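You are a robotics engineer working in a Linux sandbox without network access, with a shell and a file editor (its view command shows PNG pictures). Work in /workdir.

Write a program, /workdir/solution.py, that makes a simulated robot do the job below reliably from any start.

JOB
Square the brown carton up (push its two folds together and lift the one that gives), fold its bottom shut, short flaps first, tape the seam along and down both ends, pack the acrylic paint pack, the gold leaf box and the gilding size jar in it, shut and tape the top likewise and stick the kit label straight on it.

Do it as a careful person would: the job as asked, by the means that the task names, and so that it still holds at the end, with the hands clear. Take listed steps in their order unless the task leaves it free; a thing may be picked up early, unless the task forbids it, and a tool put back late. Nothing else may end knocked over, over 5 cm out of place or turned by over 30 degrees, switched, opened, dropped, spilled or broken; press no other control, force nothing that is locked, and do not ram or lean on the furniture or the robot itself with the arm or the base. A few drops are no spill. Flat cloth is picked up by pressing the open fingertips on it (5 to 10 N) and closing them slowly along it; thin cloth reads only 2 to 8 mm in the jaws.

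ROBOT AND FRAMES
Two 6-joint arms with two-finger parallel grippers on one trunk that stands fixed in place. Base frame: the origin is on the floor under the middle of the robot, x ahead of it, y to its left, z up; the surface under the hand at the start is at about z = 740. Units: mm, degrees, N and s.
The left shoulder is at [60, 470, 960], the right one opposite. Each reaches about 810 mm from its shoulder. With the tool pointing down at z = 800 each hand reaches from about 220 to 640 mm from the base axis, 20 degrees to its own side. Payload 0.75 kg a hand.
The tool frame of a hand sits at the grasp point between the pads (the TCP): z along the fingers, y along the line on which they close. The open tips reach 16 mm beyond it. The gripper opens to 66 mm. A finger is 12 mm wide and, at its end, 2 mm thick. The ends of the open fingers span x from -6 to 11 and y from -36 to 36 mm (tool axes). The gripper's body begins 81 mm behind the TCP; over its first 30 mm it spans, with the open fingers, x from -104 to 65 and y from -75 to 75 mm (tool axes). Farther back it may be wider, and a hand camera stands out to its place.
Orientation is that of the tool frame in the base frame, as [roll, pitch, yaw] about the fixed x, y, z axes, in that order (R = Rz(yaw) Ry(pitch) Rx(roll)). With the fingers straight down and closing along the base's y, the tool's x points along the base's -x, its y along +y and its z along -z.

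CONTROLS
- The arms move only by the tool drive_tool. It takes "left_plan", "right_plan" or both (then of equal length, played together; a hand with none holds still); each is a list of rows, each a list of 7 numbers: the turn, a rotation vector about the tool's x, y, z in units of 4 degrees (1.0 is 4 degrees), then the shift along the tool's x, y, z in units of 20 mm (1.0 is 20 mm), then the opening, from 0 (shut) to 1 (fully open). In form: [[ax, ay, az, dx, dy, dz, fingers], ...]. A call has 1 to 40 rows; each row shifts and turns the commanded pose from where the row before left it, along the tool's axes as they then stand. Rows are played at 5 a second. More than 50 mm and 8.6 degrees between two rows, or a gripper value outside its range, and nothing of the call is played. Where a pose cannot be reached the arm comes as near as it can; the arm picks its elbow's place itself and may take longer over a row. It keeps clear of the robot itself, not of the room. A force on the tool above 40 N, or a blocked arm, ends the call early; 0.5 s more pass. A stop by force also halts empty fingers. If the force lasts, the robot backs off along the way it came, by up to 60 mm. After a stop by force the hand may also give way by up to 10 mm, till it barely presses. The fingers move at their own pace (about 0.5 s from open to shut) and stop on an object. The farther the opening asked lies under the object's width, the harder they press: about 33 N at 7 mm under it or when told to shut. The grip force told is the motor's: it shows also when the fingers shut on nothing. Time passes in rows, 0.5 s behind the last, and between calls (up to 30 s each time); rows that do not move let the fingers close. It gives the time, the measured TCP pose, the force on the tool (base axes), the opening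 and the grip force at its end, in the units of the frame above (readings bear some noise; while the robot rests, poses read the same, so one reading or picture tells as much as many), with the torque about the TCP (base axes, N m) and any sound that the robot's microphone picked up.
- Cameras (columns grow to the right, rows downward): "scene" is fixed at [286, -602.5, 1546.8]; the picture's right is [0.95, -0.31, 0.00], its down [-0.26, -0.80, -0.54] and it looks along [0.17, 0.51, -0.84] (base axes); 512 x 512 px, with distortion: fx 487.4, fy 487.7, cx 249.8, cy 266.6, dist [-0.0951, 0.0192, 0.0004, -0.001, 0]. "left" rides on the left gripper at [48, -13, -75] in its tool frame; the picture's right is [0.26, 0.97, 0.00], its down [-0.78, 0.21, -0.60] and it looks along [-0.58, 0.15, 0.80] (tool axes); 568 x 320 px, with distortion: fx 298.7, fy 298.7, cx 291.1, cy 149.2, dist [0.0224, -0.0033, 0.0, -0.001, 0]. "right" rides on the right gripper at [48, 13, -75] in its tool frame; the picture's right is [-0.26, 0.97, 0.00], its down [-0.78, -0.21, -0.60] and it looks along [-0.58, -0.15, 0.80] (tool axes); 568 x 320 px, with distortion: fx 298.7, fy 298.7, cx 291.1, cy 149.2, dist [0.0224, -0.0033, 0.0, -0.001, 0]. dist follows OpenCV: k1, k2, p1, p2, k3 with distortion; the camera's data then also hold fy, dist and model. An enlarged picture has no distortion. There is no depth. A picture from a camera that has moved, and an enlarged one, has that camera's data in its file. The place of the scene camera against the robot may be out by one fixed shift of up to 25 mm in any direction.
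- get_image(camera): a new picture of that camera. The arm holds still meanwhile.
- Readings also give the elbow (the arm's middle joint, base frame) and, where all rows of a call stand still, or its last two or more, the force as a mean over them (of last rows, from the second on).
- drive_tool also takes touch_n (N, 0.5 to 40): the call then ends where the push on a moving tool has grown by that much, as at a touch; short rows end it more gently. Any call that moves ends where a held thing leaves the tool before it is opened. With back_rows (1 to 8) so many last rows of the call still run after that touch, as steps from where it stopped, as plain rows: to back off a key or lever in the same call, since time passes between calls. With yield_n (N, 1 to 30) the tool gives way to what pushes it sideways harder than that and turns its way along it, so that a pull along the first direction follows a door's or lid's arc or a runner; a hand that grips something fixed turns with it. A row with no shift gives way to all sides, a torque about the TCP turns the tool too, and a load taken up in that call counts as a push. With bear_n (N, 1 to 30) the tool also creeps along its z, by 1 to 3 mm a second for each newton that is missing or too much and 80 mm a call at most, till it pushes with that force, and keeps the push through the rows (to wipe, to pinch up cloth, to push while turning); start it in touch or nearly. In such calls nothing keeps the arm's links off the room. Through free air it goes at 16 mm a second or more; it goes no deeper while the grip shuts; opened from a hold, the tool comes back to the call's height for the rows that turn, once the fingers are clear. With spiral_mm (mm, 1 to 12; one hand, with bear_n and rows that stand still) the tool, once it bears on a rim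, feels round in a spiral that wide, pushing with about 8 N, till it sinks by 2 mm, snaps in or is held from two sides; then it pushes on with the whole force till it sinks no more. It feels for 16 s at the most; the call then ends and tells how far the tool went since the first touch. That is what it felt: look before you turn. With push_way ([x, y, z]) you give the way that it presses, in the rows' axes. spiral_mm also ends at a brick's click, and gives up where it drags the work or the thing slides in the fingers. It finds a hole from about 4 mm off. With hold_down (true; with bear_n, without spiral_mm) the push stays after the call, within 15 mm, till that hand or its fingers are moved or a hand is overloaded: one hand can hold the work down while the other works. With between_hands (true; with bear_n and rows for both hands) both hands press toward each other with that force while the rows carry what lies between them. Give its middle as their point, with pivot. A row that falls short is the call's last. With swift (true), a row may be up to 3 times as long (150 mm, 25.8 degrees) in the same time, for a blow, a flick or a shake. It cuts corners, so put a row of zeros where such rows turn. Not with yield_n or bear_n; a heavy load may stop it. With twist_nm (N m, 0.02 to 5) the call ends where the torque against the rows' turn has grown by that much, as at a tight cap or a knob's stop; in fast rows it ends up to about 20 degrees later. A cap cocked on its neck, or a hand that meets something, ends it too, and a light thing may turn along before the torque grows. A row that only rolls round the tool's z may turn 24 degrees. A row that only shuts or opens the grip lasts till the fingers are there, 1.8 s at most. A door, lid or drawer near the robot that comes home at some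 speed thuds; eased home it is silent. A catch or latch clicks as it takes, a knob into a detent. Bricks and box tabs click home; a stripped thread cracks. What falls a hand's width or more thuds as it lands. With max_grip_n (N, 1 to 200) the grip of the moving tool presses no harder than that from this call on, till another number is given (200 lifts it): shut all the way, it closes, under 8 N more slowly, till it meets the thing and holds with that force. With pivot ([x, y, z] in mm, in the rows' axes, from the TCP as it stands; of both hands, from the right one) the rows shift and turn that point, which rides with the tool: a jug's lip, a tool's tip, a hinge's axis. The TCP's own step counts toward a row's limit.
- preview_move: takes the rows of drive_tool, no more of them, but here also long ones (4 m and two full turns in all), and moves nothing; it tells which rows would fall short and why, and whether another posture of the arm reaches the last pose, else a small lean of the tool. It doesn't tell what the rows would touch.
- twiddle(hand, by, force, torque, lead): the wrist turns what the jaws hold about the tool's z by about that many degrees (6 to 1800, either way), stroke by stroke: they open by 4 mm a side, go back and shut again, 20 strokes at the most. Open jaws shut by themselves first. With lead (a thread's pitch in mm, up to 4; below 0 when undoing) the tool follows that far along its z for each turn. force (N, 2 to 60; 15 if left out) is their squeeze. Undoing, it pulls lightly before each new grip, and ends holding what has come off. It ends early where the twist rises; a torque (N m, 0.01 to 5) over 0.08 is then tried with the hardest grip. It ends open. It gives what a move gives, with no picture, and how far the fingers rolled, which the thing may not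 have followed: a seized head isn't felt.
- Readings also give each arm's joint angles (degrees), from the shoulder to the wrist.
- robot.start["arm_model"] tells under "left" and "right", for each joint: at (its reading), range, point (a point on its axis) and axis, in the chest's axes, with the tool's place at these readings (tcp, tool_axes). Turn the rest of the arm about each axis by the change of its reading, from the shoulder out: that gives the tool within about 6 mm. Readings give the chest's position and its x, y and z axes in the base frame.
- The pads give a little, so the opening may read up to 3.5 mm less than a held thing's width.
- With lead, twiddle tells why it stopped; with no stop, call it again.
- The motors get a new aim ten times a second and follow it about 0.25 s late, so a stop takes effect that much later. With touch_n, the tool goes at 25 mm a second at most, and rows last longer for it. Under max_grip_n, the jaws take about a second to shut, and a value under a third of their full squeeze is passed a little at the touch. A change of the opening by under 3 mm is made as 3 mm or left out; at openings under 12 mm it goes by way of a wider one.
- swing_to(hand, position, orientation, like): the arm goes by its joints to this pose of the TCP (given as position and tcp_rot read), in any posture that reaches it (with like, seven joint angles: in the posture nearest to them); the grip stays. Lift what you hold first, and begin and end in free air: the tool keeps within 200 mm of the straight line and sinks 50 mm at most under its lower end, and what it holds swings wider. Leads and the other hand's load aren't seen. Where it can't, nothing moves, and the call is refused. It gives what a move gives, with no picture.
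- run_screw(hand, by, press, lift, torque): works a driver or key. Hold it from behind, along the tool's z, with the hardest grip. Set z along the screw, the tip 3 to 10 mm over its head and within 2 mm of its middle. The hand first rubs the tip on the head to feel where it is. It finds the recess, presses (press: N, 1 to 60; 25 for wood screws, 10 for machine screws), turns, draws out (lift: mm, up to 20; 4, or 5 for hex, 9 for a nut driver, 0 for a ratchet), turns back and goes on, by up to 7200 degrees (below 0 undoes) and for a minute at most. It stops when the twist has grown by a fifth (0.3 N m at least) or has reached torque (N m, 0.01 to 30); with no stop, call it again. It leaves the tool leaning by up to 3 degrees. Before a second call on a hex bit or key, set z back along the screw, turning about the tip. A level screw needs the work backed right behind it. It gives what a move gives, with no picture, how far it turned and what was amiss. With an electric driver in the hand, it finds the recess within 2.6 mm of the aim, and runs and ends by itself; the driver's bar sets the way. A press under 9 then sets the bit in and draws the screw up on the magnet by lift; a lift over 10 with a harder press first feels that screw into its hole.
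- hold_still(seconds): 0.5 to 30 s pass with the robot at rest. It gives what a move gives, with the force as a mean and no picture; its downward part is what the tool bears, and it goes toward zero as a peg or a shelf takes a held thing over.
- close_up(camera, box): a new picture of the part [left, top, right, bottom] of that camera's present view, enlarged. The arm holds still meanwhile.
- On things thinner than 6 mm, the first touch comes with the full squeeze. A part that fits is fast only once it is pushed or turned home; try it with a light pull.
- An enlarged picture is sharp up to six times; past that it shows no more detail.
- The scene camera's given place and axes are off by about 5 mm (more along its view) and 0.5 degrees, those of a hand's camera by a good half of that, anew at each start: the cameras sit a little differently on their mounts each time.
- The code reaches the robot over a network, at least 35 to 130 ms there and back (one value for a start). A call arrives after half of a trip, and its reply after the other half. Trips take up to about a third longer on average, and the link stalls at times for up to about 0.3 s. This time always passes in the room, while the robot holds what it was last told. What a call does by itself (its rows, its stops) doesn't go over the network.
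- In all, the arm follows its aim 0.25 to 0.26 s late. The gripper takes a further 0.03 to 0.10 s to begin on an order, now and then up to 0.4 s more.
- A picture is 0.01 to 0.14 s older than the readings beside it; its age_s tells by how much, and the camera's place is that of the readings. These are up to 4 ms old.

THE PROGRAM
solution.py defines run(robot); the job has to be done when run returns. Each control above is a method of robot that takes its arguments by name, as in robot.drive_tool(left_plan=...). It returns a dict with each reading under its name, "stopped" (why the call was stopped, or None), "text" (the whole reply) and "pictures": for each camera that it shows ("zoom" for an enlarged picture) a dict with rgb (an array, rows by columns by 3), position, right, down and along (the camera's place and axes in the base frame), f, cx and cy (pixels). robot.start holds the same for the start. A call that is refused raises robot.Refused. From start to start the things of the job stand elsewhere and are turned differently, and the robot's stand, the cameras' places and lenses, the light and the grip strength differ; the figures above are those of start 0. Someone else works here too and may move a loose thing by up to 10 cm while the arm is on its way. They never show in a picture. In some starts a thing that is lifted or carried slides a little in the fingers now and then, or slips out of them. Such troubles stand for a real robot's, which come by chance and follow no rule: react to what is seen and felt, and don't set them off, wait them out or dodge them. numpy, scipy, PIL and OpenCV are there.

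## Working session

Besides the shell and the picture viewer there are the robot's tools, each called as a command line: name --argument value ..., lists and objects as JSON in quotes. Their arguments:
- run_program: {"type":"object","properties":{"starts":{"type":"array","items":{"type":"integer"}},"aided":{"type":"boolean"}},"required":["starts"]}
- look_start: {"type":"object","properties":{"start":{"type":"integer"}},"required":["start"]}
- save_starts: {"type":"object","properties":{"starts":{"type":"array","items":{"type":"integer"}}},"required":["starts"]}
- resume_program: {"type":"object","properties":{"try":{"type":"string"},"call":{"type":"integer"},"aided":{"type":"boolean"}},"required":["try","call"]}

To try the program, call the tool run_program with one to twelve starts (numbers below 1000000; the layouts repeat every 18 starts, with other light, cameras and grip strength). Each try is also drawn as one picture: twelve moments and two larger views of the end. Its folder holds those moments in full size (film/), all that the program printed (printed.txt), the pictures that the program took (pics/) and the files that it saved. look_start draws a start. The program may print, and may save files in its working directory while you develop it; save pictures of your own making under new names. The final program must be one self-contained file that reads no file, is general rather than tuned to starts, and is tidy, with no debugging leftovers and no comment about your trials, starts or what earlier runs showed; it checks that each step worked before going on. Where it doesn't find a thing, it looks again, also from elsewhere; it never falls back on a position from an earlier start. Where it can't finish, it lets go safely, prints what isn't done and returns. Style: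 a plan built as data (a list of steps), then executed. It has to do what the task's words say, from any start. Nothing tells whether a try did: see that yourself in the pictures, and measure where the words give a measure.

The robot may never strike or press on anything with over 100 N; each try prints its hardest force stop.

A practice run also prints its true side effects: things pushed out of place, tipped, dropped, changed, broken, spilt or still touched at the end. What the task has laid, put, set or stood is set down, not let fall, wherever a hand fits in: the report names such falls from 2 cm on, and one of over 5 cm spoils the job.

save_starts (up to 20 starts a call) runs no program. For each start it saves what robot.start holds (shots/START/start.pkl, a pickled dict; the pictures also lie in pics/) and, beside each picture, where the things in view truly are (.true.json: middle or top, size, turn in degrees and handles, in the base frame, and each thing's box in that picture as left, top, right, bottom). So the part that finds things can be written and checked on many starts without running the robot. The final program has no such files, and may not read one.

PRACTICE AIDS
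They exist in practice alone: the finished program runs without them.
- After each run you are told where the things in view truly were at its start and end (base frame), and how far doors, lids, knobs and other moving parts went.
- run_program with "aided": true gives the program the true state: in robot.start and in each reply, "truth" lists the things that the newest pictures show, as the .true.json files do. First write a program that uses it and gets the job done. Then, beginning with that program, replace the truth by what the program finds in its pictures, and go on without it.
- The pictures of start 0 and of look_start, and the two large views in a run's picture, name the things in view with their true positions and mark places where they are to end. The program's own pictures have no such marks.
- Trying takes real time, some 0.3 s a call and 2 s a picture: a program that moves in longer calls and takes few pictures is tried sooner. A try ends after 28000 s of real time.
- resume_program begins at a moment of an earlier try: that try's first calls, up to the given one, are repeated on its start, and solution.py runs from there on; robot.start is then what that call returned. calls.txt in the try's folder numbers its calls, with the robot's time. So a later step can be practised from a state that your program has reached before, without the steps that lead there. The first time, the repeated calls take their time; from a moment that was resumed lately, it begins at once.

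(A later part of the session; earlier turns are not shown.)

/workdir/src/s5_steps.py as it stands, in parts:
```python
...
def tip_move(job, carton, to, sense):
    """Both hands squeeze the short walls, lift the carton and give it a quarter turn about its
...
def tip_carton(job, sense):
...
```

```bash
cd /workdir; sed -n 1,360p src/s5_steps.py
```

```text
# ---------------------------------------------------------------------------- shared moves

class Job:
    def __init__(self, robot):
        self.rig = Rig(robot)
        self.scene = Scene()
        self.eyes = Eyes(self.rig, self.scene)
        self.left, self.right = self.rig.arms

    def begin(self, *tracks):
        """Bring the arms to the starts of their tracks."""
        for track in tracks:
            self.rig.travel(track.arm, track.rows[0, :6], self.scene.room(), track.rows[0, 6])

    def play(self, name, *tracks, **options):
        self.rig.play(*(track[name] for track in tracks), **options)

    def approach(self, *tracks, within=1.0):
        self.begin(*tracks)
        self.play("near", *tracks)
        self.rig.settle(*(track.arm for track in tracks), within=within)


class Move(NamedTuple):
    """Tracks for the hands, and the shapes that the carton goes through meanwhile."""
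    tracks: tuple
    cartons: tuple = ()
    limit: float = AMPLE

    @property
    def spare(self):
        return min(self.limit, *(track.spare for track in self.tracks))

    def carton_balls(self):
        return np.array([as_balls(np.vstack([panel.dots(25) for panel in carton.panels()]))
                         for carton in self.cartons])

    def heeding(self, boxes):
        """The move, rated also by how near the carton comes to the boxes."""
        if self.spare <= 0:
            return self
        gap = gaps(self.carton_balls(), boxes)
        return self._replace(limit=min(self.limit, gap.min() + max(0, AMPLE - gap[0]) - 1))

    def touches(self, item):
        balls = [track.balls() for track in self.tracks] + [self.carton_balls()] * bool(self.cartons)
        return min(gaps(each, [item.box()]).min() for each in balls) < 15


def best_track(arm, variants, room, **how):
    return best_of(Track(arm, legs, room, **how) for legs in variants)


def feasible(option, what):
    if option is None or option.spare <= 0:
        raise Trouble(f"no room or reach to {what}")
    return option


def work_room(scene):
    """The obstacles for work on the carton: loose items are moved out of its way instead."""
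    return scene.room(carton=False, items=False)


def make_way(job, *moves):
    """Set aside the loose items that lie in the way of these moves."""
    for _ in range(2 * len(job.scene.items)):
        blocking = [item for item in job.scene.loose_items() if any(m.touches(item) for m in moves)]
        if not blocking:
            return
        set_aside(job, blocking, moves)
    raise Trouble("things remain in the way")


# ---------------------------------------------------------------------------- moving the carton

class Hold(NamedTuple):
    """A hand on the carton: its pose, opening and push in the carton's frame."""
    pose: np.ndarray
    grip: float
    push: np.ndarray


def carrying(hold, way):
    def key(pose, gap=0, lift=0, pressed=0, **how):
        push = pose[:3, :3] @ hold.push
        return Key(shift(*(lift * Z - gap * unit(push))) @ pose @ hold.pose, hold.grip,
                   pressed * push, **how)

    first, last = way[0], way[-1]
    return {"near": [key(first, 30, 40), key(first, 15)],
            "take": [key(first, rows=3), key(first, pressed=1, rows=3)],
            "move": [key(pose, pressed=1, pace=12) for pose in way[1:]],
            "leave": [key(last, rows=3), key(last, 15), key(last, 30, 40)]}


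def carry_move(job, carton, way, left_holds, right_holds):
    room = work_room(job.scene)
    tracks = []
    for arm, holds in ((job.left, left_holds), (job.right, right_holds)):
        tracks.append(best_track(arm, (carrying(hold, way) for hold in holds), room))
        if tracks[-1].spare <= 0:
            break
    return Move(tuple(tracks), tuple(replace(carton, pose=p) for p in way)).heeding(room.boxes)


def carry(job, move):
    job.approach(*move.tracks, within=1.5)
    for leg in ("take", "move", "leave"):
        job.play(leg, *move.tracks)
    job.scene.carton = move.cartons[-1]


def level_way(first, last, lag=0.0):
    """Poses along the table from one to the other; the turn lags or leads by a share of the way."""
    shares = np.linspace(0, 1, 9)
    way = blend(first, last, np.clip((shares - max(lag, 0)) / (1 - abs(lag)), 0, 1))
    way[:, :3, 3] = origin(blend(first, last, shares))
    return way


def drag_move(job, carton, goal):
    """Both hands press on the flat carton and take it along."""
    def holds(side, spots):
        return [Hold(invert(carton.pose) @ carton.base @ shift(x, y, 14) @ aim(-side * toward, dip),
                     0, -8 * Y) for dip, toward in ((58, 70), (50, 50), (50, 90)) for x, y in spots]

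    return best_of(
        carry_move(job, carton, level_way(carton.pose, goal.pose, lag),
                   holds(1, ((-20, 50), (-90, 50), (-90, -30))),
                   holds(-1, ((-20, -190), (-90, -190))))
        for lag in (0, .4, -.4))


def slide_move(job, carton, goal):
    """Both hands, like paddles on the short walls, steer the standing carton along the table."""
    def holds(end):
        return [Hold(shift(end * (LENGTH / 2 + 8), 0, 15) @ aim(90 + 90 * end, dip, roll), 1,
                     -end * 5 * X) for dip, roll in ((42, 0), (42, 180), (56, 0), (56, 180))]

    return carry_move(job, carton, level_way(carton.pose, goal.pose), holds(1), holds(-1))


def tip_move(job, carton, to, sense):
    """Both hands squeeze the short walls, lift the carton and give it a quarter turn about its
    length, its top going away from the robot (sense 1) or toward it (-1). It comes down at
    `to`, a place (x, y), with its length along y."""
    left = math.copysign(1, carton.pose[1, 0])
    turns = np.linspace(0, 1, 9)
    poses = np.array([rot_z(share * wrap(90 - heading(carton.pose), 180)) @ carton.pose
                      @ rot_x(90 * share * sense * left) for share in turns])
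    goal = replace(carton, pose=poses[-1])
    standing = abs(goal.pose[2, 2]) > .7
    height = goal.upright().height if standing else WIDTH / 2 + CARD
    start, end = origin(carton.pose), vec(*to, TABLE + height)
    poses[:, :3, 3] = start + np.outer(np.minimum(2 * turns, 1), end - start)
    poses[:, 2, 3] = TABLE + 180
    way = [carton.pose, *poses, shift(*(end - origin(poses[-1]))) @ poses[-1]]
    up, side_up = ((way[-1], way[0]) if standing else (way[0], way[-1]))
    spot = vec(0, 24 * np.sign(side_up[2, 1]), 28 * np.sign(up[2, 2]))

    def holds(end):
        level = shift(*(spot + end * (LENGTH / 2 + 6) * X)) @ aim(90 + 90 * end, 0)
        return [Hold(level @ rot_z(roll), .72, -end * 8 * X) for roll in (0, 180)]

    return carry_move(job, carton, way, holds(left), holds(-left))


def turn_places(scene):
    nearest = max(355, scene.near_edge + 85)
    return [(x, y) for x in (nearest, nearest + 25) for y in (-100, -60, -140, -20, -180, 20)]


def tip_carton(job, sense):
    carton = job.scene.carton
    move = feasible(best_of(tip_move(job, carton, to, sense) for to in turn_places(job.scene)),
                    "turn the carton")
    make_way(job, move)
    carry(job, move)
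    if abs(job.scene.carton.pose[2, 2]) > .7:
        job.scene.carton = job.scene.carton.upright()
    job.eyes.find_carton()


def slide_carton(job, goals, work, what):
    """Slide the standing carton to the first of the goals that leaves room for `work`."""
    carton = job.scene.carton

    def option(goal):
        planned = work(job, goal)
        if planned.spare <= 0:
            return planned, planned
        move = slide_move(job, carton, goal)
        return move._replace(limit=min(move.limit, planned.spare)), planned

    move, planned = best_of((option(carton.standing_at(*goal)) for goal in goals),
                            lambda pair: pair[0].spare)
    make_way(job, feasible(move, what), planned)
    carry(job, move)
    job.eyes.find_carton()


# ---------------------------------------------------------------------------- squaring up

OVERBEND = 132.0


def square_move(job, base):
    """The left hand backs the left fold; the right one pushes the other fold in, up and over."""
    def backing(push=0, dip=54, out=0, up=0, **how):
        return Key(base @ shift(-20, LENGTH / 2 + 1 + out, 2 + up) @ aim(-80, dip, 80), 0,
                   -push * base[:3, 1], **how)

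    def lifting(angle, push=0, press=0, out=0, up=0, **how):
        radius = WIDTH + out
        spot = shift(-25, -LENGTH / 2 - 3 - radius * cos(angle), 4.5 + radius * sin(angle) + up)
        return Key(base @ spot @ aim(80, 54, -80), 0, push * base[:3, 1] - press * Z, **how)

    forces = (3, 10, 18, 25)
    rise = ((4, 25), (6, 25), (11, 18), (20, 10), (30, 6), (45, 4), (60, 3), (75, 3), (88, 3))
    left = {"near": [backing(out=20, up=60), backing(out=16, up=13)],
            "down": [backing(out=3, rows=4)],
            "squeeze": [backing(force, rows=2) for force in forces],
            "lift": [backing(force, 54 - max(0, angle - 40) * .17, rows=3) for angle, force in rise],
            "leave": [backing(dip=46), backing(dip=46, out=150, up=150)]}
    right = {"near": [lifting(2, out=10, up=55), lifting(2, out=8, up=6)],
             "down": [lifting(2, out=1, rows=4)],
             "squeeze": [lifting(2, force, out=-2, rows=2) for force in forces],
             "lift": [lifting(angle, force, rows=3) for angle, force in rise],
             "hold": [lifting(88, 3, 10, rows=3)],
             "bend": [lifting(angle, 0, press, rows=3)
                      for angle, press in ((100, 10), (110, 8), (120, 6), (OVERBEND, 4))],
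             "leave": [lifting(angle, out=1 + (OVERBEND - angle) / 10) for angle in range(130, 75, -4)]
             + [lifting(60, out=25, up=65)]}
    room = work_room(job.scene)
    cartons = tuple(Carton.lying(base, angle) for angle in (FLAT, 45, 90, 110, OVERBEND))
    return Move((Track(job.left, left, room), Track(job.right, right, room)),
                cartons).heeding(room.boxes)


def lay_carton_ready(job):
    scene, carton = job.scene, job.scene.carton
    nearest = max(340, scene.near_edge + 75)

    def option(x, y):
        base = shift(x, y, TABLE)
        planned = square_move(job, base)
        if planned.spare > 0:
            squared = Carton.lying(base, 90)
            stood = best_of(tip_move(job, squared, to, 1) for to in turn_places(scene)[:3])
            planned = planned._replace(limit=min(planned.limit, stood.spare))
        if planned.spare <= 0:
            return planned, planned
        move = drag_move(job, carton, planned.cartons[0])
        return move._replace(limit=min(move.limit, planned.spare)), planned

    places = sorted(itertools.product(nearest + vec(0, 25, 50), range(-260, -19, 30)),
                    key=lambda p: math.hypot(p[0] - 385, p[1] + 125))
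    move, planned = best_of(itertools.starmap(option, places), lambda pair: pair[0].spare)
    make_way(job, feasible(move, "square the carton"), planned)
    carry(job, move)
    job.eyes.find_carton()


def square_carton(job):
    base = job.scene.carton.base
    move = feasible(square_move(job, base), "square the carton")
    make_way(job, move)
    left, right = move.tracks
    job.approach(left, right)
    job.play("down", left, right)
    job.rig.settle(*job.rig.arms, within=.7)
    job.play("squeeze", left, right)
    job.play("lift", left, right)
    job.play("hold", right)
    job.play("leave", left)
    job.play("bend", right)
    job.rig.wait(8)
    job.play("leave", right)
    job.scene.carton = Carton.lying(base, 90)
    job.eyes.find_carton()


# ---------------------------------------------------------------------------- flaps

SHORT_REST = 78.0


def short_flap_move(job, carton):
    """Each hand pushes its short flap in and well past flat, so that it stays nearly flat."""
    way = ((0, 60, 0), (15, 60, 0), (30, 60, 1), (45, 60, 2), (60, 58, 2), (75, 55, 3),
           (90, 52, 3), (105, 48, 4), (120, 44, 4), (130, 42, 5))

    def legs(end, dip):
        def key(angle, radius, force=0, out=0, up=0, rows=1):
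            flap = carton.pose @ shift(end * LENGTH / 2, 15, SHORT_HINGE) @ rot_y(-end * angle)
            done = np.clip((angle - 30) / 80, 0, 1)
            pose = carton.pose @ rot_x(-5 * done) @ aim(90 + 90 * end, dip + (64 - dip) * done, 90 * end)
            pose[:3, 3] = place(flap, (end * (5.5 + out), 0, radius)) + up * Z
            return Key(pose, 0, -end * force * flap[:3, 0], rows=rows)

        return {"near": [key(0, 60, out=25, up=40), key(0, 60, out=22)],
                "fold": [key(*point, rows=3) for point in way],
                "leave": [key(angle, radius, out=3, rows=2) for angle, radius, _ in way[:3:-1]]
                + [key(45, 60, out=70)]}

    room = work_room(job.scene)
    return Move(tuple(best_track(arm, (legs(arm.side, dip) for dip in (40, 50, 58)), room)
                      for arm in job.rig.arms))


def fold_short_flaps(job):
    move = feasible(short_flap_move(job, job.scene.carton), "fold the short flaps")
    job.approach(*move.tracks)
    job.play("fold", *move.tracks)
    job.rig.wait(20)
    job.play("leave", *move.tracks)
    job.scene.carton = job.scene.carton.with_flaps((LEFT, RIGHT), SHORT_REST)
    job.eyes.find_carton()


def top_of(carton):
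    return carton.pose @ shift(z=LONG_HINGE)


def long_flap_legs(carton, side, last, pitch, roll):
    """A hand takes a long flap by its side edge and folds it in: the near flap from the left
    (side 1) or the far one from the right (side -1)."""
    first = carton.flaps[0, NEAR if side > 0 else FAR]

    def key(angle, grip, out=0, **how):
        return Key(top_of(carton) @ shift(y=side * WIDTH / 2) @ rot_x(side * angle)
                   @ shift(side * 84, side * CARD / 2, 52) @ aim(90 + 90 * side, pitch, roll)
                   @ back(out), grip, **how)

    return {"near": [key(first, .5, 55), key(first, .5, 35)],
            "in": [key(first, .5, pace=10)],
            "shut": [key(first, 0), key(first, 0, rows=5)],
            "fold": [key(angle, 0) for angle in np.linspace(first, last, 18)[1:]],
            "leave": [key(last, .22, rows=3), key(last, .22, 55)]}


def closing_move(job, carton):
    """Tracks to hold the short flaps, fold the near and the far flap and cover both."""
    top, room = top_of(carton), work_room(job.scene)

    def holding(up, press=0, dip=90, **how):
        return Key(top @ shift(0, -25, up) @ aim(-90, dip), 1, -press * Z, **how)

    def covering(across, up, press=0, grip=1, rows=4):
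        return Key(top @ shift(62, across, up) @ aim(168, 48), grip, -press * Z, rows=rows)

    above = holding(100, dip=72)
    hold = {"near": [above, holding(35)], "press": [holding(-9, 2, pace=8)],
            "leave": [holding(35, pace=15), above]}
    cover = {"near": [covering(10, 100), covering(10, 75, rows=1)],
             "catch": [covering(10, 52), covering(7, 38, 1), covering(2, 27, 2)],
             "press": [covering(-2, 12, 5), covering(-2, 6, 12), covering(-2, 9, 18, .55, 5)]}
    styles = list(itertools.product((28, 45), (180, 0)))
    return Move((
```

```bash
cd /workdir; sed -n 360,700p src/s5_steps.py; cat src/s6_main.py src/dev_common.py src/dry.py
```

```text
    return Move((
        Track(job.right, hold, room),
        best_track(job.left, (long_flap_legs(carton, 1, 76, *s) for s in styles), room),
        best_track(job.right, (long_flap_legs(carton, -1, 66, *s) for s in styles), room),
        Track(job.left, cover, room)))


def fold_long_flaps(job):
    """The left hand stays on the flaps, which would spring open without it."""
    scene = job.scene
    hold, near, far, cover = feasible(closing_move(job, scene.carton), "fold the long flaps").tracks
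    job.approach(hold, near)
    job.play("press", hold)
    job.play("in", near)
    job.play("shut", near, max_grip_n=25)
    job.play("fold", near)
    scene.carton = scene.carton.with_flaps([NEAR], 76).with_flaps((LEFT, RIGHT), 88)
    job.play("leave", hold)
    job.approach(far)
    job.play("in", far)
    job.play("shut", far, max_grip_n=25)
    job.play("fold", far)
    job.play("leave", near)
    scene.carton = scene.carton.with_flaps([NEAR], 45).with_flaps([FAR], 66)
    job.approach(cover)
    job.play("catch", cover)
    job.play("leave", far)
    job.play("press", cover)
    scene.carton = scene.carton.with_flaps(range(4), 90)
    job.eyes.find_carton()


def spread_move(job, carton, last=-80):
    """The hands push both long flaps outward from within, one against the other."""
    def legs(side):
        def key(angle, force=0, off=0, up=0, **how):
            flap = top_of(carton) @ shift(y=side * WIDTH / 2) @ rot_x(side * angle)
            pose = carton.pose @ aim(90 + 90 * side, 62)
            pose[:3, 3] = place(flap, (0, -side * (off + 6), 52)) + up * Z
            return Key(pose, 0, side * force * flap[:3, 1], **how)

        angles = np.linspace(0, last, 9)
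        return {"near": [key(0, off=12, up=70), key(0, off=12)],
                "spread": [key(angle, min(4, -angle / 8), rows=3) for angle in angles],
                "leave": [key(angle, off=3, rows=2) for angle in angles[:2:-1]]
                + [key(angles[3], off=12, up=70)]}

    room = work_room(job.scene)
    return Move(tuple(Track(arm, legs(arm.side), room) for arm in job.rig.arms),
                tuple(carton.with_flaps((NEAR, FAR), a) for a in (0, last / 2, last))
                ).heeding(room.boxes)


def spread_long_flaps(job):
    move = feasible(spread_move(job, job.scene.carton), "spread the flaps")
    job.approach(*move.tracks)
    job.play("spread", *move.tracks)
    job.rig.wait(5)
    job.play("leave", *move.tracks)
    job.scene.carton = job.scene.carton.with_flaps((NEAR, FAR), -45)
    job.eyes.find_carton()


# ---------------------------------------------------------------------------- taping

GUN_GRIP = shift(-32, -18, -22.5) @ aim(0, 65, 180)     # the hand in the gun's frame
TAB = 47.0                                              # tape down each end


def gun_load(grip):
    gun = invert(grip)
    return Load(place_balls(gun, GUN_BALLS), GUN_WEIGHT, place(gun, (5, -10, 0)), place(gun, ROLLER))


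def yielding_path(arm, poses, joints, point, axle):
    """Refine a joint path so that `point` of the hand keeps to its way, while the hand's turn
    gives a little, most about `axle`, to carry the wrist smoothly through its straight posture."""
    wanted, axles = place(poses, [point])[:, 0], poses[:, :3, :3] @ axle
    stiffness = np.eye(3) / .7 + axles[:, :, None] * axles[:, None] * (1 / 3 - 1 / .7)
    smooth = (vec(.3, .3, .3, 1, .3, 1) / 6) ** 2

    def assess(joints):
        links = arm.links(joints)
        spot, axes = place(links[:, 5], [point])[:, 0], arm.axes(links)
        turned = np.einsum("nij,nj->ni", stiffness, turn_of(links[:, 5] @ invert(poses)))
        errors = np.hstack([(spot - wanted) * 10, turned])
        slopes = np.concatenate([10 * np.radians(np.cross(axes, spot[:, None] - origin(links))),
                                 axes @ stiffness], -1)
        return (errors ** 2).sum() + (smooth * np.diff(joints, axis=0) ** 2).sum(), errors, slopes

    damping, (cost, errors, slopes) = 1.0, assess(joints)
    for _ in range(60):
        steps = np.pad(np.diff(joints, axis=0), ((1, 1), (0, 0)))
        gradient = np.einsum("nij,nj->ni", slopes, errors) + smooth * (steps[:-1] - steps[1:])
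        blocks = slopes @ np.swapaxes(slopes, 1, 2) + np.diag(2 * smooth + damping)
        bands = np.zeros((7, len(joints), 6))
        bands[6] = -smooth
        for k in range(6):
            bands[k, :, :6 - k] = np.diagonal(blocks, -k, 1, 2)
        trial = joints - solveh_banded(bands.reshape(7, -1), gradient.ravel(), lower=True).reshape(-1, 6)
        result = assess(trial)
        if result[0] < cost:
            settled = np.abs(trial - joints).max() < .02
            joints, (cost, errors, slopes), damping = trial, result, max(damping / 3, 1e-3)
            if settled:
                break
        else:
            damping *= 5
    return joints, np.abs(errors).max()


def stroke_solver(grip):
    point, axle = place(invert(grip), ROLLER), grip[2, :3]

    def solver(arm, poses):
        plain = arm.solve(poses)
        exact = [arm.follow(poses, first) for first in plain[:, 0]]
        paths = [path for path in exact if np.abs(path[:, 4]).min() > 25]
        if paths:
            return paths
        for twist in (90, -90):
            guess = plain[0] * (1, 1, 1, 0, 0, 0) + (0, 0, 0, twist, 0, 0)
            rest = invert(arm.hand(guess)) @ poses
            guess[:, 4] = azimuth(rest[:, [2, 0], 2].T)
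            rest = rot_y(-guess[:, 4]) @ rest
            guess[:, 5] = np.unwrap(arm.sense[5] * azimuth(rest[:, :2, 0].T), period=360)
            exact.append(guess)
        refined = [yielding_path(arm, poses, guess, point, axle) for guess in exact]
        return [path for path, error in refined if error < 4] or exact[:2]

    return solver


def stroke_legs(carton, grip):
    """The roller goes up the right end, along the seam and down the left end; then the gun tips
    forward so that its blade cuts the tape."""
    top, corner = top_of(carton) @ shift(z=CARD), LENGTH / 2 + CARD
    side = corner + ROLLER_RADIUS

    def key(along, up, slant, push=0, press=0, **how):
        gun = top @ shift(along, 0, up) @ rot_y(-slant) @ rot_x(-90) @ shift(*-ROLLER)
        return Key(gun @ grip, 0, top[:3, :3] @ (push, 0, -press), **how)

    def rounding(end, angle, slant):
        return key(end * corner + ROLLER_RADIUS * sin(angle), ROLLER_RADIUS * cos(angle), slant,
                   -4 * sin(angle), 4 * cos(angle))

    def cutting(slant, push=0, away=0):
        blade = (rot_y(-slant) @ rot_x(-90))[0, :3] @ (BLADE - ROLLER)
        return key(corner + max(ROLLER_RADIUS, -blade) + away, -TAB - away / 4, slant, -push, pace=6)

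    return {
        "near": [key(-side - 45, -TAB + 30, -85), key(-side - 20, -TAB, -85)],
        "start": [key(-side, -TAB, -85, pace=6), key(-side, -TAB, -85, 4, rows=3),
                  key(-side, 0, -90, 4, pace=5)]
        + [rounding(-1, angle, -90) for angle in range(-75, 1, 15)]
        + [key(-corner + 8, ROLLER_RADIUS, -90, 0, 8), key(0, ROLLER_RADIUS, -94, 0, 8, pace=8)],
        "finish": [key(30, ROLLER_RADIUS, -95, 0, 8, pace=8),
                   key(corner - 4, ROLLER_RADIUS, -133, 0, 8, pace=4)]
        + [rounding(1, angle, -135 - angle / 9) for angle in range(0, 91, 15)]
        + [key(side, -TAB, -145, -4, pace=5)],
        "cut": [cutting(slant, 4) for slant in range(-142, -114, 3)],
        "leave": [cutting(-115, away=35), key(side + 45, 20, -115)]}


def stroke_track(job, carton, grip=GUN_GRIP):
    return Track(job.right, stroke_legs(carton, grip), job.scene.room(False, False, False),
                 load=gun_load(grip), solver=stroke_solver(grip))


def steadying(carton):
    def key(up, press=0, **how):
        return Key(top_of(carton) @ shift(60, -58, up) @ aim(126, 46), 0, -press * Z, **how)

    return {"near": [key(40), key(30)], "press": [key(9), key(9, 12, rows=4)],
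            "leave": [key(9, rows=3), key(40)]}


def sealing_move(job, carton):
    """All that it takes to shut and tape the carton where it stands, to rate the place."""
    carton = carton.with_flaps(range(4), 0)
    tracks = closing_move(job, carton).tracks + short_flap_move(job, carton).tracks
    tracks += (Track(job.left, steadying(carton), work_room(job.scene)),)
    if Move(tracks).spare > 0:
        tracks += (stroke_track(job, carton),)
    return Move(tracks, (carton,)).heeding(job.scene.fixtures())


def gun_legs(gun, twist):
    def key(grip, out=0, up=0, **how):
        return Key(shift(z=up) @ gun @ GUN_GRIP @ rot_z(twist) @ back(out), grip, **how)

    return {"near": [key(.55, 100), key(.55, 60)], "in": [key(.55, pace=10)],
            "shut": [key(0), key(0, rows=3)], "lift": [key(0, up=40, pace=10), key(0, up=90)],
            "above": [key(0, up=20)], "down": [key(0, up=2, pace=5)],
            "open": [key(0, rows=3), key(.55, rows=3)], "leave": [key(.55, 110)]}


def lift_off(job, arm, up):
    """Ease the push of a hand that presses down and raise it."""
    keys = [Key(arm.target, arm.row[6], rows=3), Key(shift(z=up) @ arm.target, arm.row[6])]
    job.play("up", feasible(Track(arm, {"up": keys}, Room([]), start=arm.row), "lift the hand"))


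def tape_seam(job):
    rig, scene, right = job.rig, job.scene, job.right
    gun = scene.gun
    fetch = feasible(best_track(right, (gun_legs(gun, twist) for twist in (0, 5, -5, 9, -9)),
                                scene.room(gun=False)), "take the tape gun")
    job.approach(fetch)
    job.play("in", fetch)
    job.play("shut", fetch, max_grip_n=200)
    right.load, scene.gun = gun_load(GUN_GRIP), None
    job.play("lift", fetch)

    stroke = feasible(stroke_track(job, scene.carton), "tape the seam")
    steady = feasible(Track(job.left, steadying(scene.carton), work_room(scene)), "hold the carton")
    job.approach(stroke)
    job.play("start", stroke)
    lift_off(job, job.left, 50)
    job.approach(steady)
    job.play("press", steady)
    job.play("finish", stroke)
    job.play("cut", stroke)
    job.play("leave", stroke)
    job.play("leave", steady)

    rig.travel(right, fetch["above"].stretches[0][0, :6], scene.room())
    job.play("above", fetch)
    rig.settle(right)
    job.play("down", fetch)
    right.load, scene.gun = Load(), gun
    job.play("open", fetch)
    job.play("leave", fetch)
    job.eyes.find_carton()


def sealing_places(scene):
    nearest = max(365, scene.near_edge + 95)
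    return [(x, y, toward) for toward in (132, 138, 126) for x in (nearest, nearest + 20)
            for y in (-130, -160, -100, -190)]


def ready_for_sealing(job):
    slide_carton(job, sealing_places(job.scene), sealing_move, "shut and tape the carton")


def ready_for_turning(job):
    def work(job, carton):
        return best_of(tip_move(job, carton, to, -1) for to in turn_places(job.scene)[:3])

    slide_carton(job, [(*to, 90) for to in turn_places(job.scene)], work, "turn the carton over")


def ready_for_packing(job):
    nearest = max(330, job.scene.near_edge + 65)
    slide_carton(job, [(nearest, y, 90) for y in (10, 40, -20)], spread_move, "pack the carton")


# ---------------------------------------------------------------------------- the items

ITEM_GRIP, ITEM_BITE = 10.0, 16.0       # squeeze, and how far the fingertips reach down the sides


def item_load(item, grip):
    spots = np.linspace(-1, 1, 3) * (item.size[0] - item.size[1]) / 2
    balls = np.array([(x, 0, item.size[2] / 2, item.size[1] / 2) for x in spots])
    return Load(place_balls(invert(grip), balls), 1.5, place(invert(grip), item.box(np.eye(4)).pose[:3, 3]))


def item_grips(item, tilts=(0, 15, -15, 28, -28)):
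    """Poses of the hand in the item's frame, jaws across its width."""
    turns = range(0, 360, 30) if item.is_round else (0, 180)
    return [shift(z=item.size[2] - ITEM_BITE) @ aim(turn, 90 - tilt)
            for tilt in tilts for turn in turns]


def picking(item, grip):
    def key(opening, up=0, **how):
        return Key(shift(z=up) @ item.pose @ grip, opening, **how)

    return {"near": [key(1, 90), key(1, 32)], "in": [key(1, pace=10)],
            "shut": [key(0), key(0, rows=7)], "lift": [key(0, 70, pace=15)]}


def putting(item, pose, grip, clear=70):
    def key(opening, up=0, **how):
        return Key(shift(z=up) @ pose @ grip, opening, **how)

    loose = min(1, (item.size[1] + 9) / JAWS)
    return {"near": [key(0, clear), key(0, 14)], "down": [key(0, 1, pace=4)],
            "open": [key(loose, rows=3)], "leave": [key(loose, clear + 10, pace=15)]}


def move_item(job, item, grip, pick, put):
    job.approach(pick)
    job.play("in", pick)
    job.play("shut", pick, max_grip_n=ITEM_GRIP)
    job.left.load, item.pose = item_load(item, grip), None
    job.play("lift", pick)
    job.approach(put)
    job.play("down", put)
    job.left.load = Load()
    job.play("open", put)
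    job.play("leave", put)


def set_aside(job, items, moves):
    """Move one of the items to a free spot on the left of the table."""
    scene = job.scene

    def pick_options(item):
        room = scene.room(but=item)
        return ((Track(job.left, picking(item, grip), room), item, grip) for grip in item_grips(item))

    pick, item, grip = best_of(itertools.chain(*map(pick_options, items)), lambda o: o[0].spare)
    feasible(pick, f"pick up the {item.name}")
    room = scene.room(but=item)

    def put_options():
        for y in np.arange(scene.left_edge - 35, 100, -25):
            for x, turn in itertools.product(np.arange(scene.near_edge + 40, 600, 25), (0, 180, 90, 270)):
                pose = shift(x, y, TABLE) @ rot_z(turn)
                foot = as_balls(item.box(pose).dots(20))
                if (foot[:, 0].min() > scene.near_edge + 12 and foot[:, 1].max() < scene.left_edge - 10
                        and gaps(foot, room.boxes) > 35
                        and not any(move.touches(replace(item, pose=pose)) for move in moves)):
                    yield Track(job.left, putting(item, pose, grip), room), pose

    put, pose = best_of(put_options(), lambda option: option[0].spare) or (None, None)
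    move_item(job, item, grip, pick, feasible(put, f"set the {item.name} aside"))
    item.pose = pose
    job.eyes.find_items()


# ---------------------------------------------------------------------------- the plan

class Step(NamedTuple):
    name: str
    do: Callable


PLAN = [
    Step("find the things", lambda job: job.eyes.survey()),
    Step("lay the flat carton ready", lay_carton_ready),
    Step("square the carton up", square_carton),
    Step("stand it bottom up", partial(tip_carton, sense=1)),
    Step("set it ready for taping", ready_for_sealing),
    Step("fold the short bottom flaps", fold_short_flaps),
    Step("fold the long bottom flaps", fold_long_flaps),
    Step("tape the bottom", tape_seam),
    Step("set it ready for turning", ready_for_turning),
    Step("lay it on its side", partial(tip_carton, sense=-1)),
    Step("stand it top up", partial(tip_carton, sense=-1)),
    Step("set it ready for packing", ready_for_packing),
    Step("spread the long flaps", spread_long_flaps),
]


def run(robot):
    job = Job(robot)
    for step in PLAN:
        step.do(job)


# ============================================================ development overlay
import json, glob, pickle, sys, types, time, os
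np.set_printoptions(precision=1, suppress=True, linewidth=220)
EDGE = [210,300,215,230,278,275,275,272,245,280,278,215,280,235,272,262,282,245]
LEFT_EDGE = [440,500,470,365,450,490,500,500,480,420,500,370,380,430,370,400,500,480]
LEAF = [685,775,605,680,730,725,728,690,695,755,735,655,728,690,728,712,675,690]
HUB = [(478,-527,22),(554,-472,38),(495,-405,27),(466,-470,-12),(522,-499,11),(569,-372,23),(519,-466,17),(546,-341,3),(487,-438,13),(535,-567,-8),(532,-430,29),(461,-646,-1),(519,-550,12),(455,-503,10),(566,-594,2),(504,-558,13),(523,-476,7),(491,-488,-5)]
CAL = {8:{'right':vec(-0.45,-0.49,0.79,0.71,-0.83,-1.02),'left':vec(-0.82,-0.12,0.14,2.3,0.44,1.24)},13:{'right':vec(-0.52,-0.89,1.04,0.73,-0.91,-0.36),'left':vec(0.55,0.19,-0.46,-3.3,2.12,1.6)}}
WALLS = ('front','right','back','left')
def kabsch(P,Q):
    a,b=P.mean(0),Q.mean(0); U,_,Vt=np.linalg.svd((Q-b).T@(P-a)); T=np.eye(4); T[:3,:3]=U@np.diag([1,1,np.linalg.det(U@Vt)])@Vt; T[:3,3]=b-T[:3,:3]@a
    return T
def true_carton(things, old=None):
    T={t['name']:t for t in things}; g=lambda n:T.get('brown carton'+n)
    an=[t['now'] if w!='back' else 180-t['now'] for w in WALLS[1:] if (t:=g(f' {w} wall'))]
    fl=np.array([[(g(f' {w} {e} flap') or {}).get('now',np.nan) for w in WALLS] for e in('bottom','top')],float)
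    if old is not None: fl=np.where(np.isnan(fl),old.flaps,fl)
    c=Carton(np.eye(4),an[0] if an else (old.shear if old else FLAT),np.nan_to_num(fl)); pan=c.panels(); P,Q=[],[]
    for i,w in enumerate(WALLS):
        for j,n in enumerate((f' {w} wall' if i else '',f' {w} bottom flap',f' {w} top flap')):
            if g(n): P.append(origin(pan[3*i+j].pose)); Q.append(g(n)['centre'])
    if len(P)<3 or np.linalg.svd(np.array(P)-np.mean(P,0))[1][1]<10: return None
    c.pose=kabsch(np.array(P),np.array(Q,float)); return c
def tidy(c):
    if abs(c.pose[2,2])>.7:
        c=c.upright(); return replace(c,pose=shift(*origin(c.pose))@rot_z(heading(c.pose)))
    if c.pose[2,1]>0:
        b=c.base; return replace(Carton.lying(shift(*origin(b)[:2],TABLE)@rot_z(heading(b)),c.shear),flaps=c.flaps)
    return c
def foot(t): return shift(*t['centre'][:2],t['foot_top_z'][0])@rot_z(t['yaw'])
def layout_things(n):
    T={}
    for f in glob.glob(f'/workdir/shots/{n}/pics/*.true.json'):
        for t in json.load(open(f))['things']: T[t['name']]=t
    return T
def fill_scene(scene,n):
    T=layout_things(n); t=T.get('brown carton') or dict(centre=[505,-75],yaw=-128)
    scene.carton=Carton.lying(shift(*t['centre'][:2],TABLE)@rot_z(t['yaw']+90),FLAT)
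    if 'brown carton' not in T and true_carton(T.values()): scene.carton=tidy(true_carton(T.values()))
    for it in scene.items: it.pose=foot(T[it.name])
    t=T['kit label']; scene.feeder=shift(*t['centre'][:2],TABLE)@rot_z(t['yaw']+90)@shift(26)
    x,y,a=HUB[n]; scene.gun=shift(x,y,TABLE+GUN_HEIGHT)@rot_z(a)@shift(*-ROLL)
    scene.near_edge,scene.left_edge=EDGE[n],LEFT_EDGE[n]
    scene.others=[box_between((0,-420,0),(200,80,380),shift(LEAF[n],0,TABLE)@rot_y(20))]
def show(c):
    if abs(c.pose[2,2])>.7:
        c=c.upright(); return f"up {origin(c.pose)} az {heading(c.pose):.1f} tilt {np.degrees(np.arccos(min(1,c.pose[2,2]))):.0f} sh {c.shear:.0f} fl {c.flaps[0].round()} {c.flaps[1].round()}"
    return f"ly {origin(c.pose)} x {c.pose[:3,0]*100} z {c.pose[:3,2]*100} sh {c.shear:.0f} fl {np.abs(c.flaps).max(1).round()}"
"""planning dry run: python dry.py layouts [-v]"""
import sys
for f in('s1_geom','s2_arm','s3_world','s4_stub','s5_steps','s6_main','dev_common'): exec(compile(open(f'/workdir/src/{f}.py').read(),f,'exec'))
V='-v' in sys.argv
class Fake:
    class Refused(Exception): pass
    def __init__(s,n): s.start=pickle.load(open(f'/workdir/shots/{n}/start.pkl','rb'))
ROWS=[0]; NEAR_ARMS=[99,'']; STEP=['']
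def drive(self,rows,**o):
    n=len(next(iter(rows.values()))); ROWS[0]+=n+3
    B=[a.balls(rows[a][:,:6],rows[a][:,6]) if a in rows else a.body()[None] for a in self.arms]
    g=ball_gaps(*B).min()
    if g<NEAR_ARMS[0]: NEAR_ARMS[:]=g,STEP[0]
    for a,r in rows.items():
        if np.abs(r[0,:6]-a.row[:6]).max()>36: print('   !! jump',STEP[0],a.name,a.row[:6],r[0,:6])
        a.row=r[-1].copy(); a.read=a.row[:6].copy(); a.width=max(a.row[6]*JAWS,0)
Rig.drive=drive; Rig.wait=lambda s,t:None
for k in('find_carton','find_items','find_gun','find_label'): setattr(Eyes,k,lambda s,*a,**k:None)
_T=Track.__init__
def _init(s,arm,legs,room,*a,**k): s.room=room; _T(s,arm,legs,room,*a,**k)
Track.__init__=_init
def why(t):
    if t.rows is None: return t.arm.name[0]+':reach'
    Q=t.rows[:,:6]; js=joint_spare(Q)
    leg=lambda i:next(n for n,sp in t.spans.items() if i<sp[-1].stop)
    if js<=t.spare+.01:
        m=np.minimum(Q-JOINT_LOW-3,JOINT_HIGH-Q-3); m[:,2]=Q[:,2]-22; m[1:]=np.minimum(m[1:],35-np.abs(np.diff(Q,axis=0))); i,j=np.unravel_index(m.argmin(),m.shape)
        return f'{t.arm.name[0]}:q{j+1}={Q[i,j]:.0f}@{leg(i)}'
    B=t.balls(); i=t.room.gaps(B).argmin(); b=B[i,FIRST_FOREARM_BALL:]; D=np.array([x.distance(b[:,:3])-b[:,3] for x in t.room.boxes]); k,j=np.unravel_index(D.argmin(),D.shape)
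    if D.min()-3>t.spare+.01: return f'{t.arm.name[0]}:table@{leg(i)}'
    return f'{t.arm.name[0]}:box{origin(t.room.boxes[k].pose).round().astype(int)}ball{j}@{leg(i)}'
_f=feasible; LOG=[]
def feasible(o,what):
    if o is not None and (V or o.spare<8): LOG.append(f'{what}: {o.spare:.0f}'+''.join(' '+why(t) for t in getattr(o,'tracks',[o]) if t.spare<8)+(f' lim {o.limit:.0f}' if getattr(o,'limit',99)<8 else ''))
    return _f(o,what)
def make(n):
    job=Job(Fake(n)); Eyes.survey=lambda s:fill_scene(s.scene,n); return job
def dry(n,upto=99):
    job=make(n); t0=time.time(); ROWS[0]=0; NEAR_ARMS[:]=99,''; LOG.clear(); places=[]
    for st in PLAN[:upto]:
        STEP[0]=st.name; t=time.time()
        try: st.do(job)
        except Trouble as e: print(n,'FAIL',st.name,e,LOG); return job
        c=job.scene.carton
        if 'ready' in st.name: places.append((*origin(c.base if c.shear<45 else c.pose)[:2].round().astype(int).tolist(),round(heading(c.pose))))
        if V: print(f'{st.name:30s} {time.time()-t:.1f}s',show(c),LOG); LOG.clear()
    print(n,f'ok {time.time()-t0:.0f}s sim {ROWS[0]/5:.0f}s arms {NEAR_ARMS[0]:.0f} ({NEAR_ARMS[1]})',places,LOG); return job
if __name__=='__main__' and len(sys.argv)>1:
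    for n in (range(18) if sys.argv[1]=='all' else map(int,sys.argv[1].split(','))): dry(n)
```

View /workdir/start0/pics/000_scene.png

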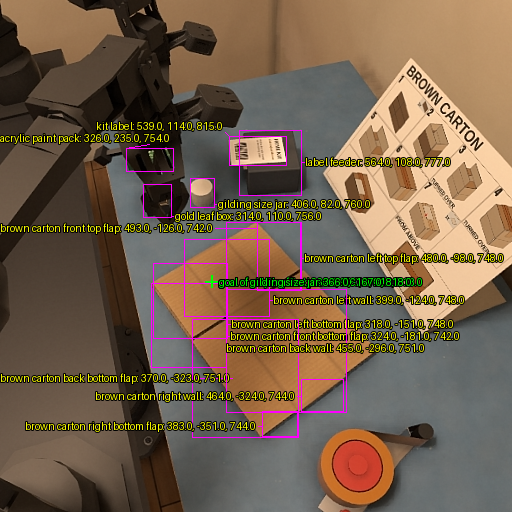

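```bash
cd /workdir; grep -n "truth" dev/lib0.py dev/lib1.py | head; cat dev/mk.sh; cat dev/sheet.py; cat dev/e18.py; ls runs | tail -3; ls runs/046_start13 runs/046_start13/film | head -40; tail -3 runs/046_start13/calls.txt; ls v
```

```text
dev/lib0.py:21:        s.truth={}
dev/lib0.py:25:        for t in r.get('truth') or []: s.truth[t['name']]=t
dev/lib1.py:73:        T=s.truth; c=T.get('brown carton'); f=lambda n:T.get('brown carton '+n,{}).get('now','-')
dev/lib1.py:117:    c=true_carton(b.last['truth'])
#!/bin/bash
cd /workdir/dev; cat "$@" > /workdir/solution.py
#!/usr/bin/env python3
"""sheet.py out cols cellw files... : contact sheet"""
import sys,cv2,numpy as np,os
out,cols,w=sys.argv[1],int(sys.argv[2]),int(sys.argv[3]); fs=sys.argv[4:]
ims=[]
for f in fs:
    im=cv2.imread(f); s=w/im.shape[1]; im=cv2.resize(im,None,fx=s,fy=s,interpolation=cv2.INTER_AREA if s<1 else cv2.INTER_CUBIC)
    cv2.putText(im,os.path.basename(f)[:-4],(4,14),0,0.5,(0,255,255),1); ims.append(im)
rows=[]
for i in range(0,len(ims),cols):
    r=ims[i:i+cols]; h=max(x.shape[0] for x in r); c=np.zeros((h,w*cols,3),np.uint8)
    for j,x in enumerate(r): c[:x.shape[0],j*w:j*w+min(w,x.shape[1])]=x[:,:w]
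    rows.append(c)
cv2.imwrite('/workdir/v/'+out+'.jpg',np.vstack(rows),[1,90])
def lab(b,tag):
    t=b.truth['kit label']; print(tag,{k:v for k,v in t.items() if k not in('name','box')},'tip',b.tip('left'),'w',b.last['left_gripper_width'],b.last['left_force'],heard(b))
def run(robot):
    b=Bot2(robot,CAL[13],pickle.load(open('/workdir/dev/s046.pkl','rb'))); h='left'
    p,R=b.aim[h]; b.go(h,p+A(0,100,80),R)
    R=aimed(0,22,90); 
    if R[1,0]>0: R=aimed(0,22,-90)
    P=A(448+16,90,815); K=[tipat(P+A(-60,0,120),R),tipat(P+A(-40,0,8),R),tipat(P,R),tipat(P+A(-20,0,150),R)]
    enter(b,h,K); b.go(h,*K[1],.4); b.settle(h); b.zoom('scene',[220,150,330,260]); b.go(h,*K[2],step=8); b.settle(h,n=1); lab(b,'at'); b.pic(h)
    b.go(h,g=0,n=6,max_grip_n=200); lab(b,'shut'); b.zoom('scene',[220,150,330,260])
    for d in(A(-3,0,5),A(-8,0,15),A(-15,0,30),A(-20,0,60)):
        b.go(h,*tipat(P+d,R),step=5); lab(b,d)
        if d[2]>10: b.zoom('scene',[210,130,330,250])
    b.pic(h); lab(b,'end')
    pickle.dump(b.state(),open('state.pkl','wb'))
045_start13
046_start13
047_start13
runs/046_start13:
calls.txt
film
film.png
pics
printed.txt
solution.py
state.pkl

runs/046_start13/film:
00_436s.png
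01_436s.png
02_460s.png
03_460s.png
04_469s.png
05_469s.png
06_495s.png
07_495s.png
08_510s.png
09_510s.png
10_510s.png
11_510s.png
263 509.4 s drive_tool
264 509.5 s get_image
265 509.6 s get_image
a.jpg
a.png
all0.png
all1.png
film.png
z.png
```

```bash
cd /workdir/src; export OMP_NUM_THREADS=1 OPENBLAS_NUM_THREADS=1; sed -i 's/for toward in (132, 138, 126) for x in (nearest, nearest + 20)/for toward in (124, 120, 128, 116) for x in (nearest, nearest + 20)/' s5_steps.py; python dry.py 13 -v
```

```text
find the things                0.0s ly [ 410.  -200.   746.1] x [   0. -100.    0.] z [-100.   -0.    0.] sh 2 fl [0. 0.] []
lay the flat carton ready      1.7s ly [ 340.  -215.   746.1] x [   0. -100.    0.] z [-100.   -0.    0.] sh 2 fl [0. 0.] ['square the carton: 6 lim 6', 'pick up the gold leaf box: 12', 'set the gold leaf box aside: 12']
square the carton up           0.2s ly [ 340.  -140.   818.5] x [   0. -100.    0.] z [-100.   -0.    0.] sh 90 fl [0. 0.] ['square the carton: 6 l:box[-32   0 768]ball23@lift r:box[-32   0 768]ball24@squeeze lim 6']
stand it bottom up             0.3s up [ 355.  -100.   865.5] az 90.0 tilt 0 sh 90 fl [0. 0. 0. 0.] [0. 0. 0. 0.] ['turn the carton: 12']
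set it ready for taping        0.4s up [ 365.  -130.   865.5] az 124.0 tilt 0 sh 90 fl [0. 0. 0. 0.] [0. 0. 0. 0.] ['shut and tape the carton: 12']
fold the short bottom flaps    0.1s up [ 365.  -130.   865.5] az 124.0 tilt 0 sh 90 fl [ 0. 78.  0. 78.] [0. 0. 0. 0.] ['fold the short flaps: 12']
fold the long bottom flaps     0.2s up [ 365.  -130.   865.5] az 124.0 tilt 0 sh 90 fl [90. 90. 90. 90.] [0. 0. 0. 0.] ['fold the long flaps: 12']
tape the bottom                1.0s up [ 365.  -130.   865.5] az 124.0 tilt 0 sh 90 fl [90. 90. 90. 90.] [0. 0. 0. 0.] ['take the tape gun: 12', 'tape the seam: 12', 'hold the carton: 12', 'lift the hand: 12']
set it ready for turning       0.4s up [ 355.  -100.   865.5] az 90.0 tilt 0 sh 90 fl [90. 90. 90. 90.] [0. 0. 0. 0.] ['turn the carton over: 12', 'pick up the acrylic paint pack: 12', 'set the acrylic paint pack aside: 12']
lay it on its side             0.2s ly [ 355.  -100.   818.5] x [  0. 100.  -0.] z [-100.   -0.    0.] sh 90 fl [90.  0.] ['turn the carton: 12']
13 FAIL stand it top up no room or reach to turn the carton ['turn the carton: -1 l:box[489  90 813]ball24@take']
```

```bash
cd /workdir/src; export OMP_NUM_THREADS=1 OPENBLAS_NUM_THREADS=1
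python - <<'E'
import re
s=open('s5_steps.py').read()
s=s.replace('def tip_move(job, carton, to, sense):','def tip_move(job, carton, to):')
s=s.replace('''    length, its top going away from the robot (sense 1) or toward it (-1). It comes down at
    `to`, a place (x, y), with its length along y."""''','''    length, its top going away from the robot. It comes down at `to` with its length along y."""''')
s=s.replace('rot_x(90 * share * sense * left)','rot_x(90 * share * left)')
s=s.replace('def tip_carton(job, sense):','def tip_carton(job):').replace('tip_move(job, carton, to, sense)','tip_move(job, carton, to)').replace('tip_move(job, squared, to, 1)','tip_move(job, squared, to)').replace('tip_move(job, carton, to, -1)','tip_move(job, carton, to)')
open('s5_steps.py','w').write(s)
s=open('s6_main.py').read()
s=re.sub(r'partial\(tip_carton, sense=-?1\)','tip_carton',s)
open('s6_main.py','w').write(s)
E
python dry.py all 2>&1 | cut -c1-420
```

```text
0 ok 5s sim 488s arms 19 (tape the bottom) [(365, -140, -90), (365, -130, 124), (355, -100, 90), (330, 10, 90)] []
1 ok 11s sim 456s arms 19 (tape the bottom) [(425, -140, -90), (395, -130, 120), (385, -100, 90), (365, 10, 90)] []
2 FAIL lay the flat carton ready no room or reach to square the carton ['square the carton: -0 l:box[454 136 813]ball22@squeeze']
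3 FAIL tape the bottom no room or reach to take the tape gun ['square the carton: 6 r:box[ 466 -470  769]ball22@move lim 6', 'square the carton: 6 l:box[-32   0 768]ball23@lift r:box[-32   0 768]ball24@squeeze', 'take the tape gun: -3 r:q6=-68@above']
4 ok 6s sim 456s arms 19 (tape the bottom) [(378, -140, -90), (373, -130, 124), (363, -100, 90), (343, 10, 90)] ['square the carton: 7 l:q2=60@take']
5 ok 7s sim 463s arms 19 (tape the bottom) [(350, -140, -90), (370, -130, 124), (360, -100, 90), (340, 10, 90)] []
6 ok 5s sim 435s arms 19 (tape the bottom) [(375, -110, -90), (370, -130, 124), (360, -100, 90), (340, 10, 90)] []
7 ok 9s sim 444s arms 19 (tape the bottom) [(372, -20, -90), (367, -130, 124), (357, -100, 90), (337, 10, 90)] ['square the carton: 5 l:box[-32   0 768]ball14@leave lim 5', 'square the carton: 5 r:box[ 428 -373  769]ball22@down', 'turn the carton: 5 r:box[ 428 -373  769]ball6@leave']
8 ok 5s sim 478s arms 19 (tape the bottom) [(365, -80, -90), (365, -130, 124), (355, -100, 90), (330, 10, 90)] []
9 FAIL lay the flat carton ready no room or reach to square the carton ['square the carton: -1 lim -1']
10 ok 8s sim 432s arms 19 (tape the bottom) [(403, -80, -90), (373, -130, 124), (363, -100, 90), (343, 10, 90)] []
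11 FAIL lay the flat carton ready no room or reach to square the carton ['square the carton: -1 lim -1']
12 ok 7s sim 472s arms 19 (tape the bottom) [(380, -200, -90), (375, -130, 124), (365, -100, 90), (345, 10, 90)] ['square the carton: 8 l:q2=59@take']
13 ok 6s sim 485s arms 19 (tape the bottom) [(340, -140, -90), (365, -130, 124), (355, -100, 90), (330, 10, 90)] ['square the carton: 6 lim 6', 'square the carton: 6 l:box[-32   0 768]ball23@lift r:box[-32   0 768]ball24@squeeze lim 6', 'turn the carton over: 5 lim 5']
14 FAIL lay the flat carton ready no room or reach to square the carton ['square the carton: -0 l:q2=60@squeeze r:box[ 447 -624  769]ball20@near lim -0']
15 ok 9s sim 486s arms 19 (tape the bottom) [(390, -200, -90), (365, -130, 124), (355, -100, 90), (330, 10, 90)] ['square the carton: 8 l:q2=59@take', 'pick up the gilding size jar: 6 l:box[539  40 813]ball37@in']
16 ok 4s sim 435s arms 19 (tape the bottom) [(357, -110, -90), (377, -130, 124), (367, -100, 90), (347, 10, 90)] []
17 FAIL tape the bottom no room or reach to take the tape gun ['square the carton: 0 l:box[-32   0 768]ball14@take lim 2', 'square the carton: 2 lim 2', 'take the tape gun: -53 r:q6=225@in']
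```

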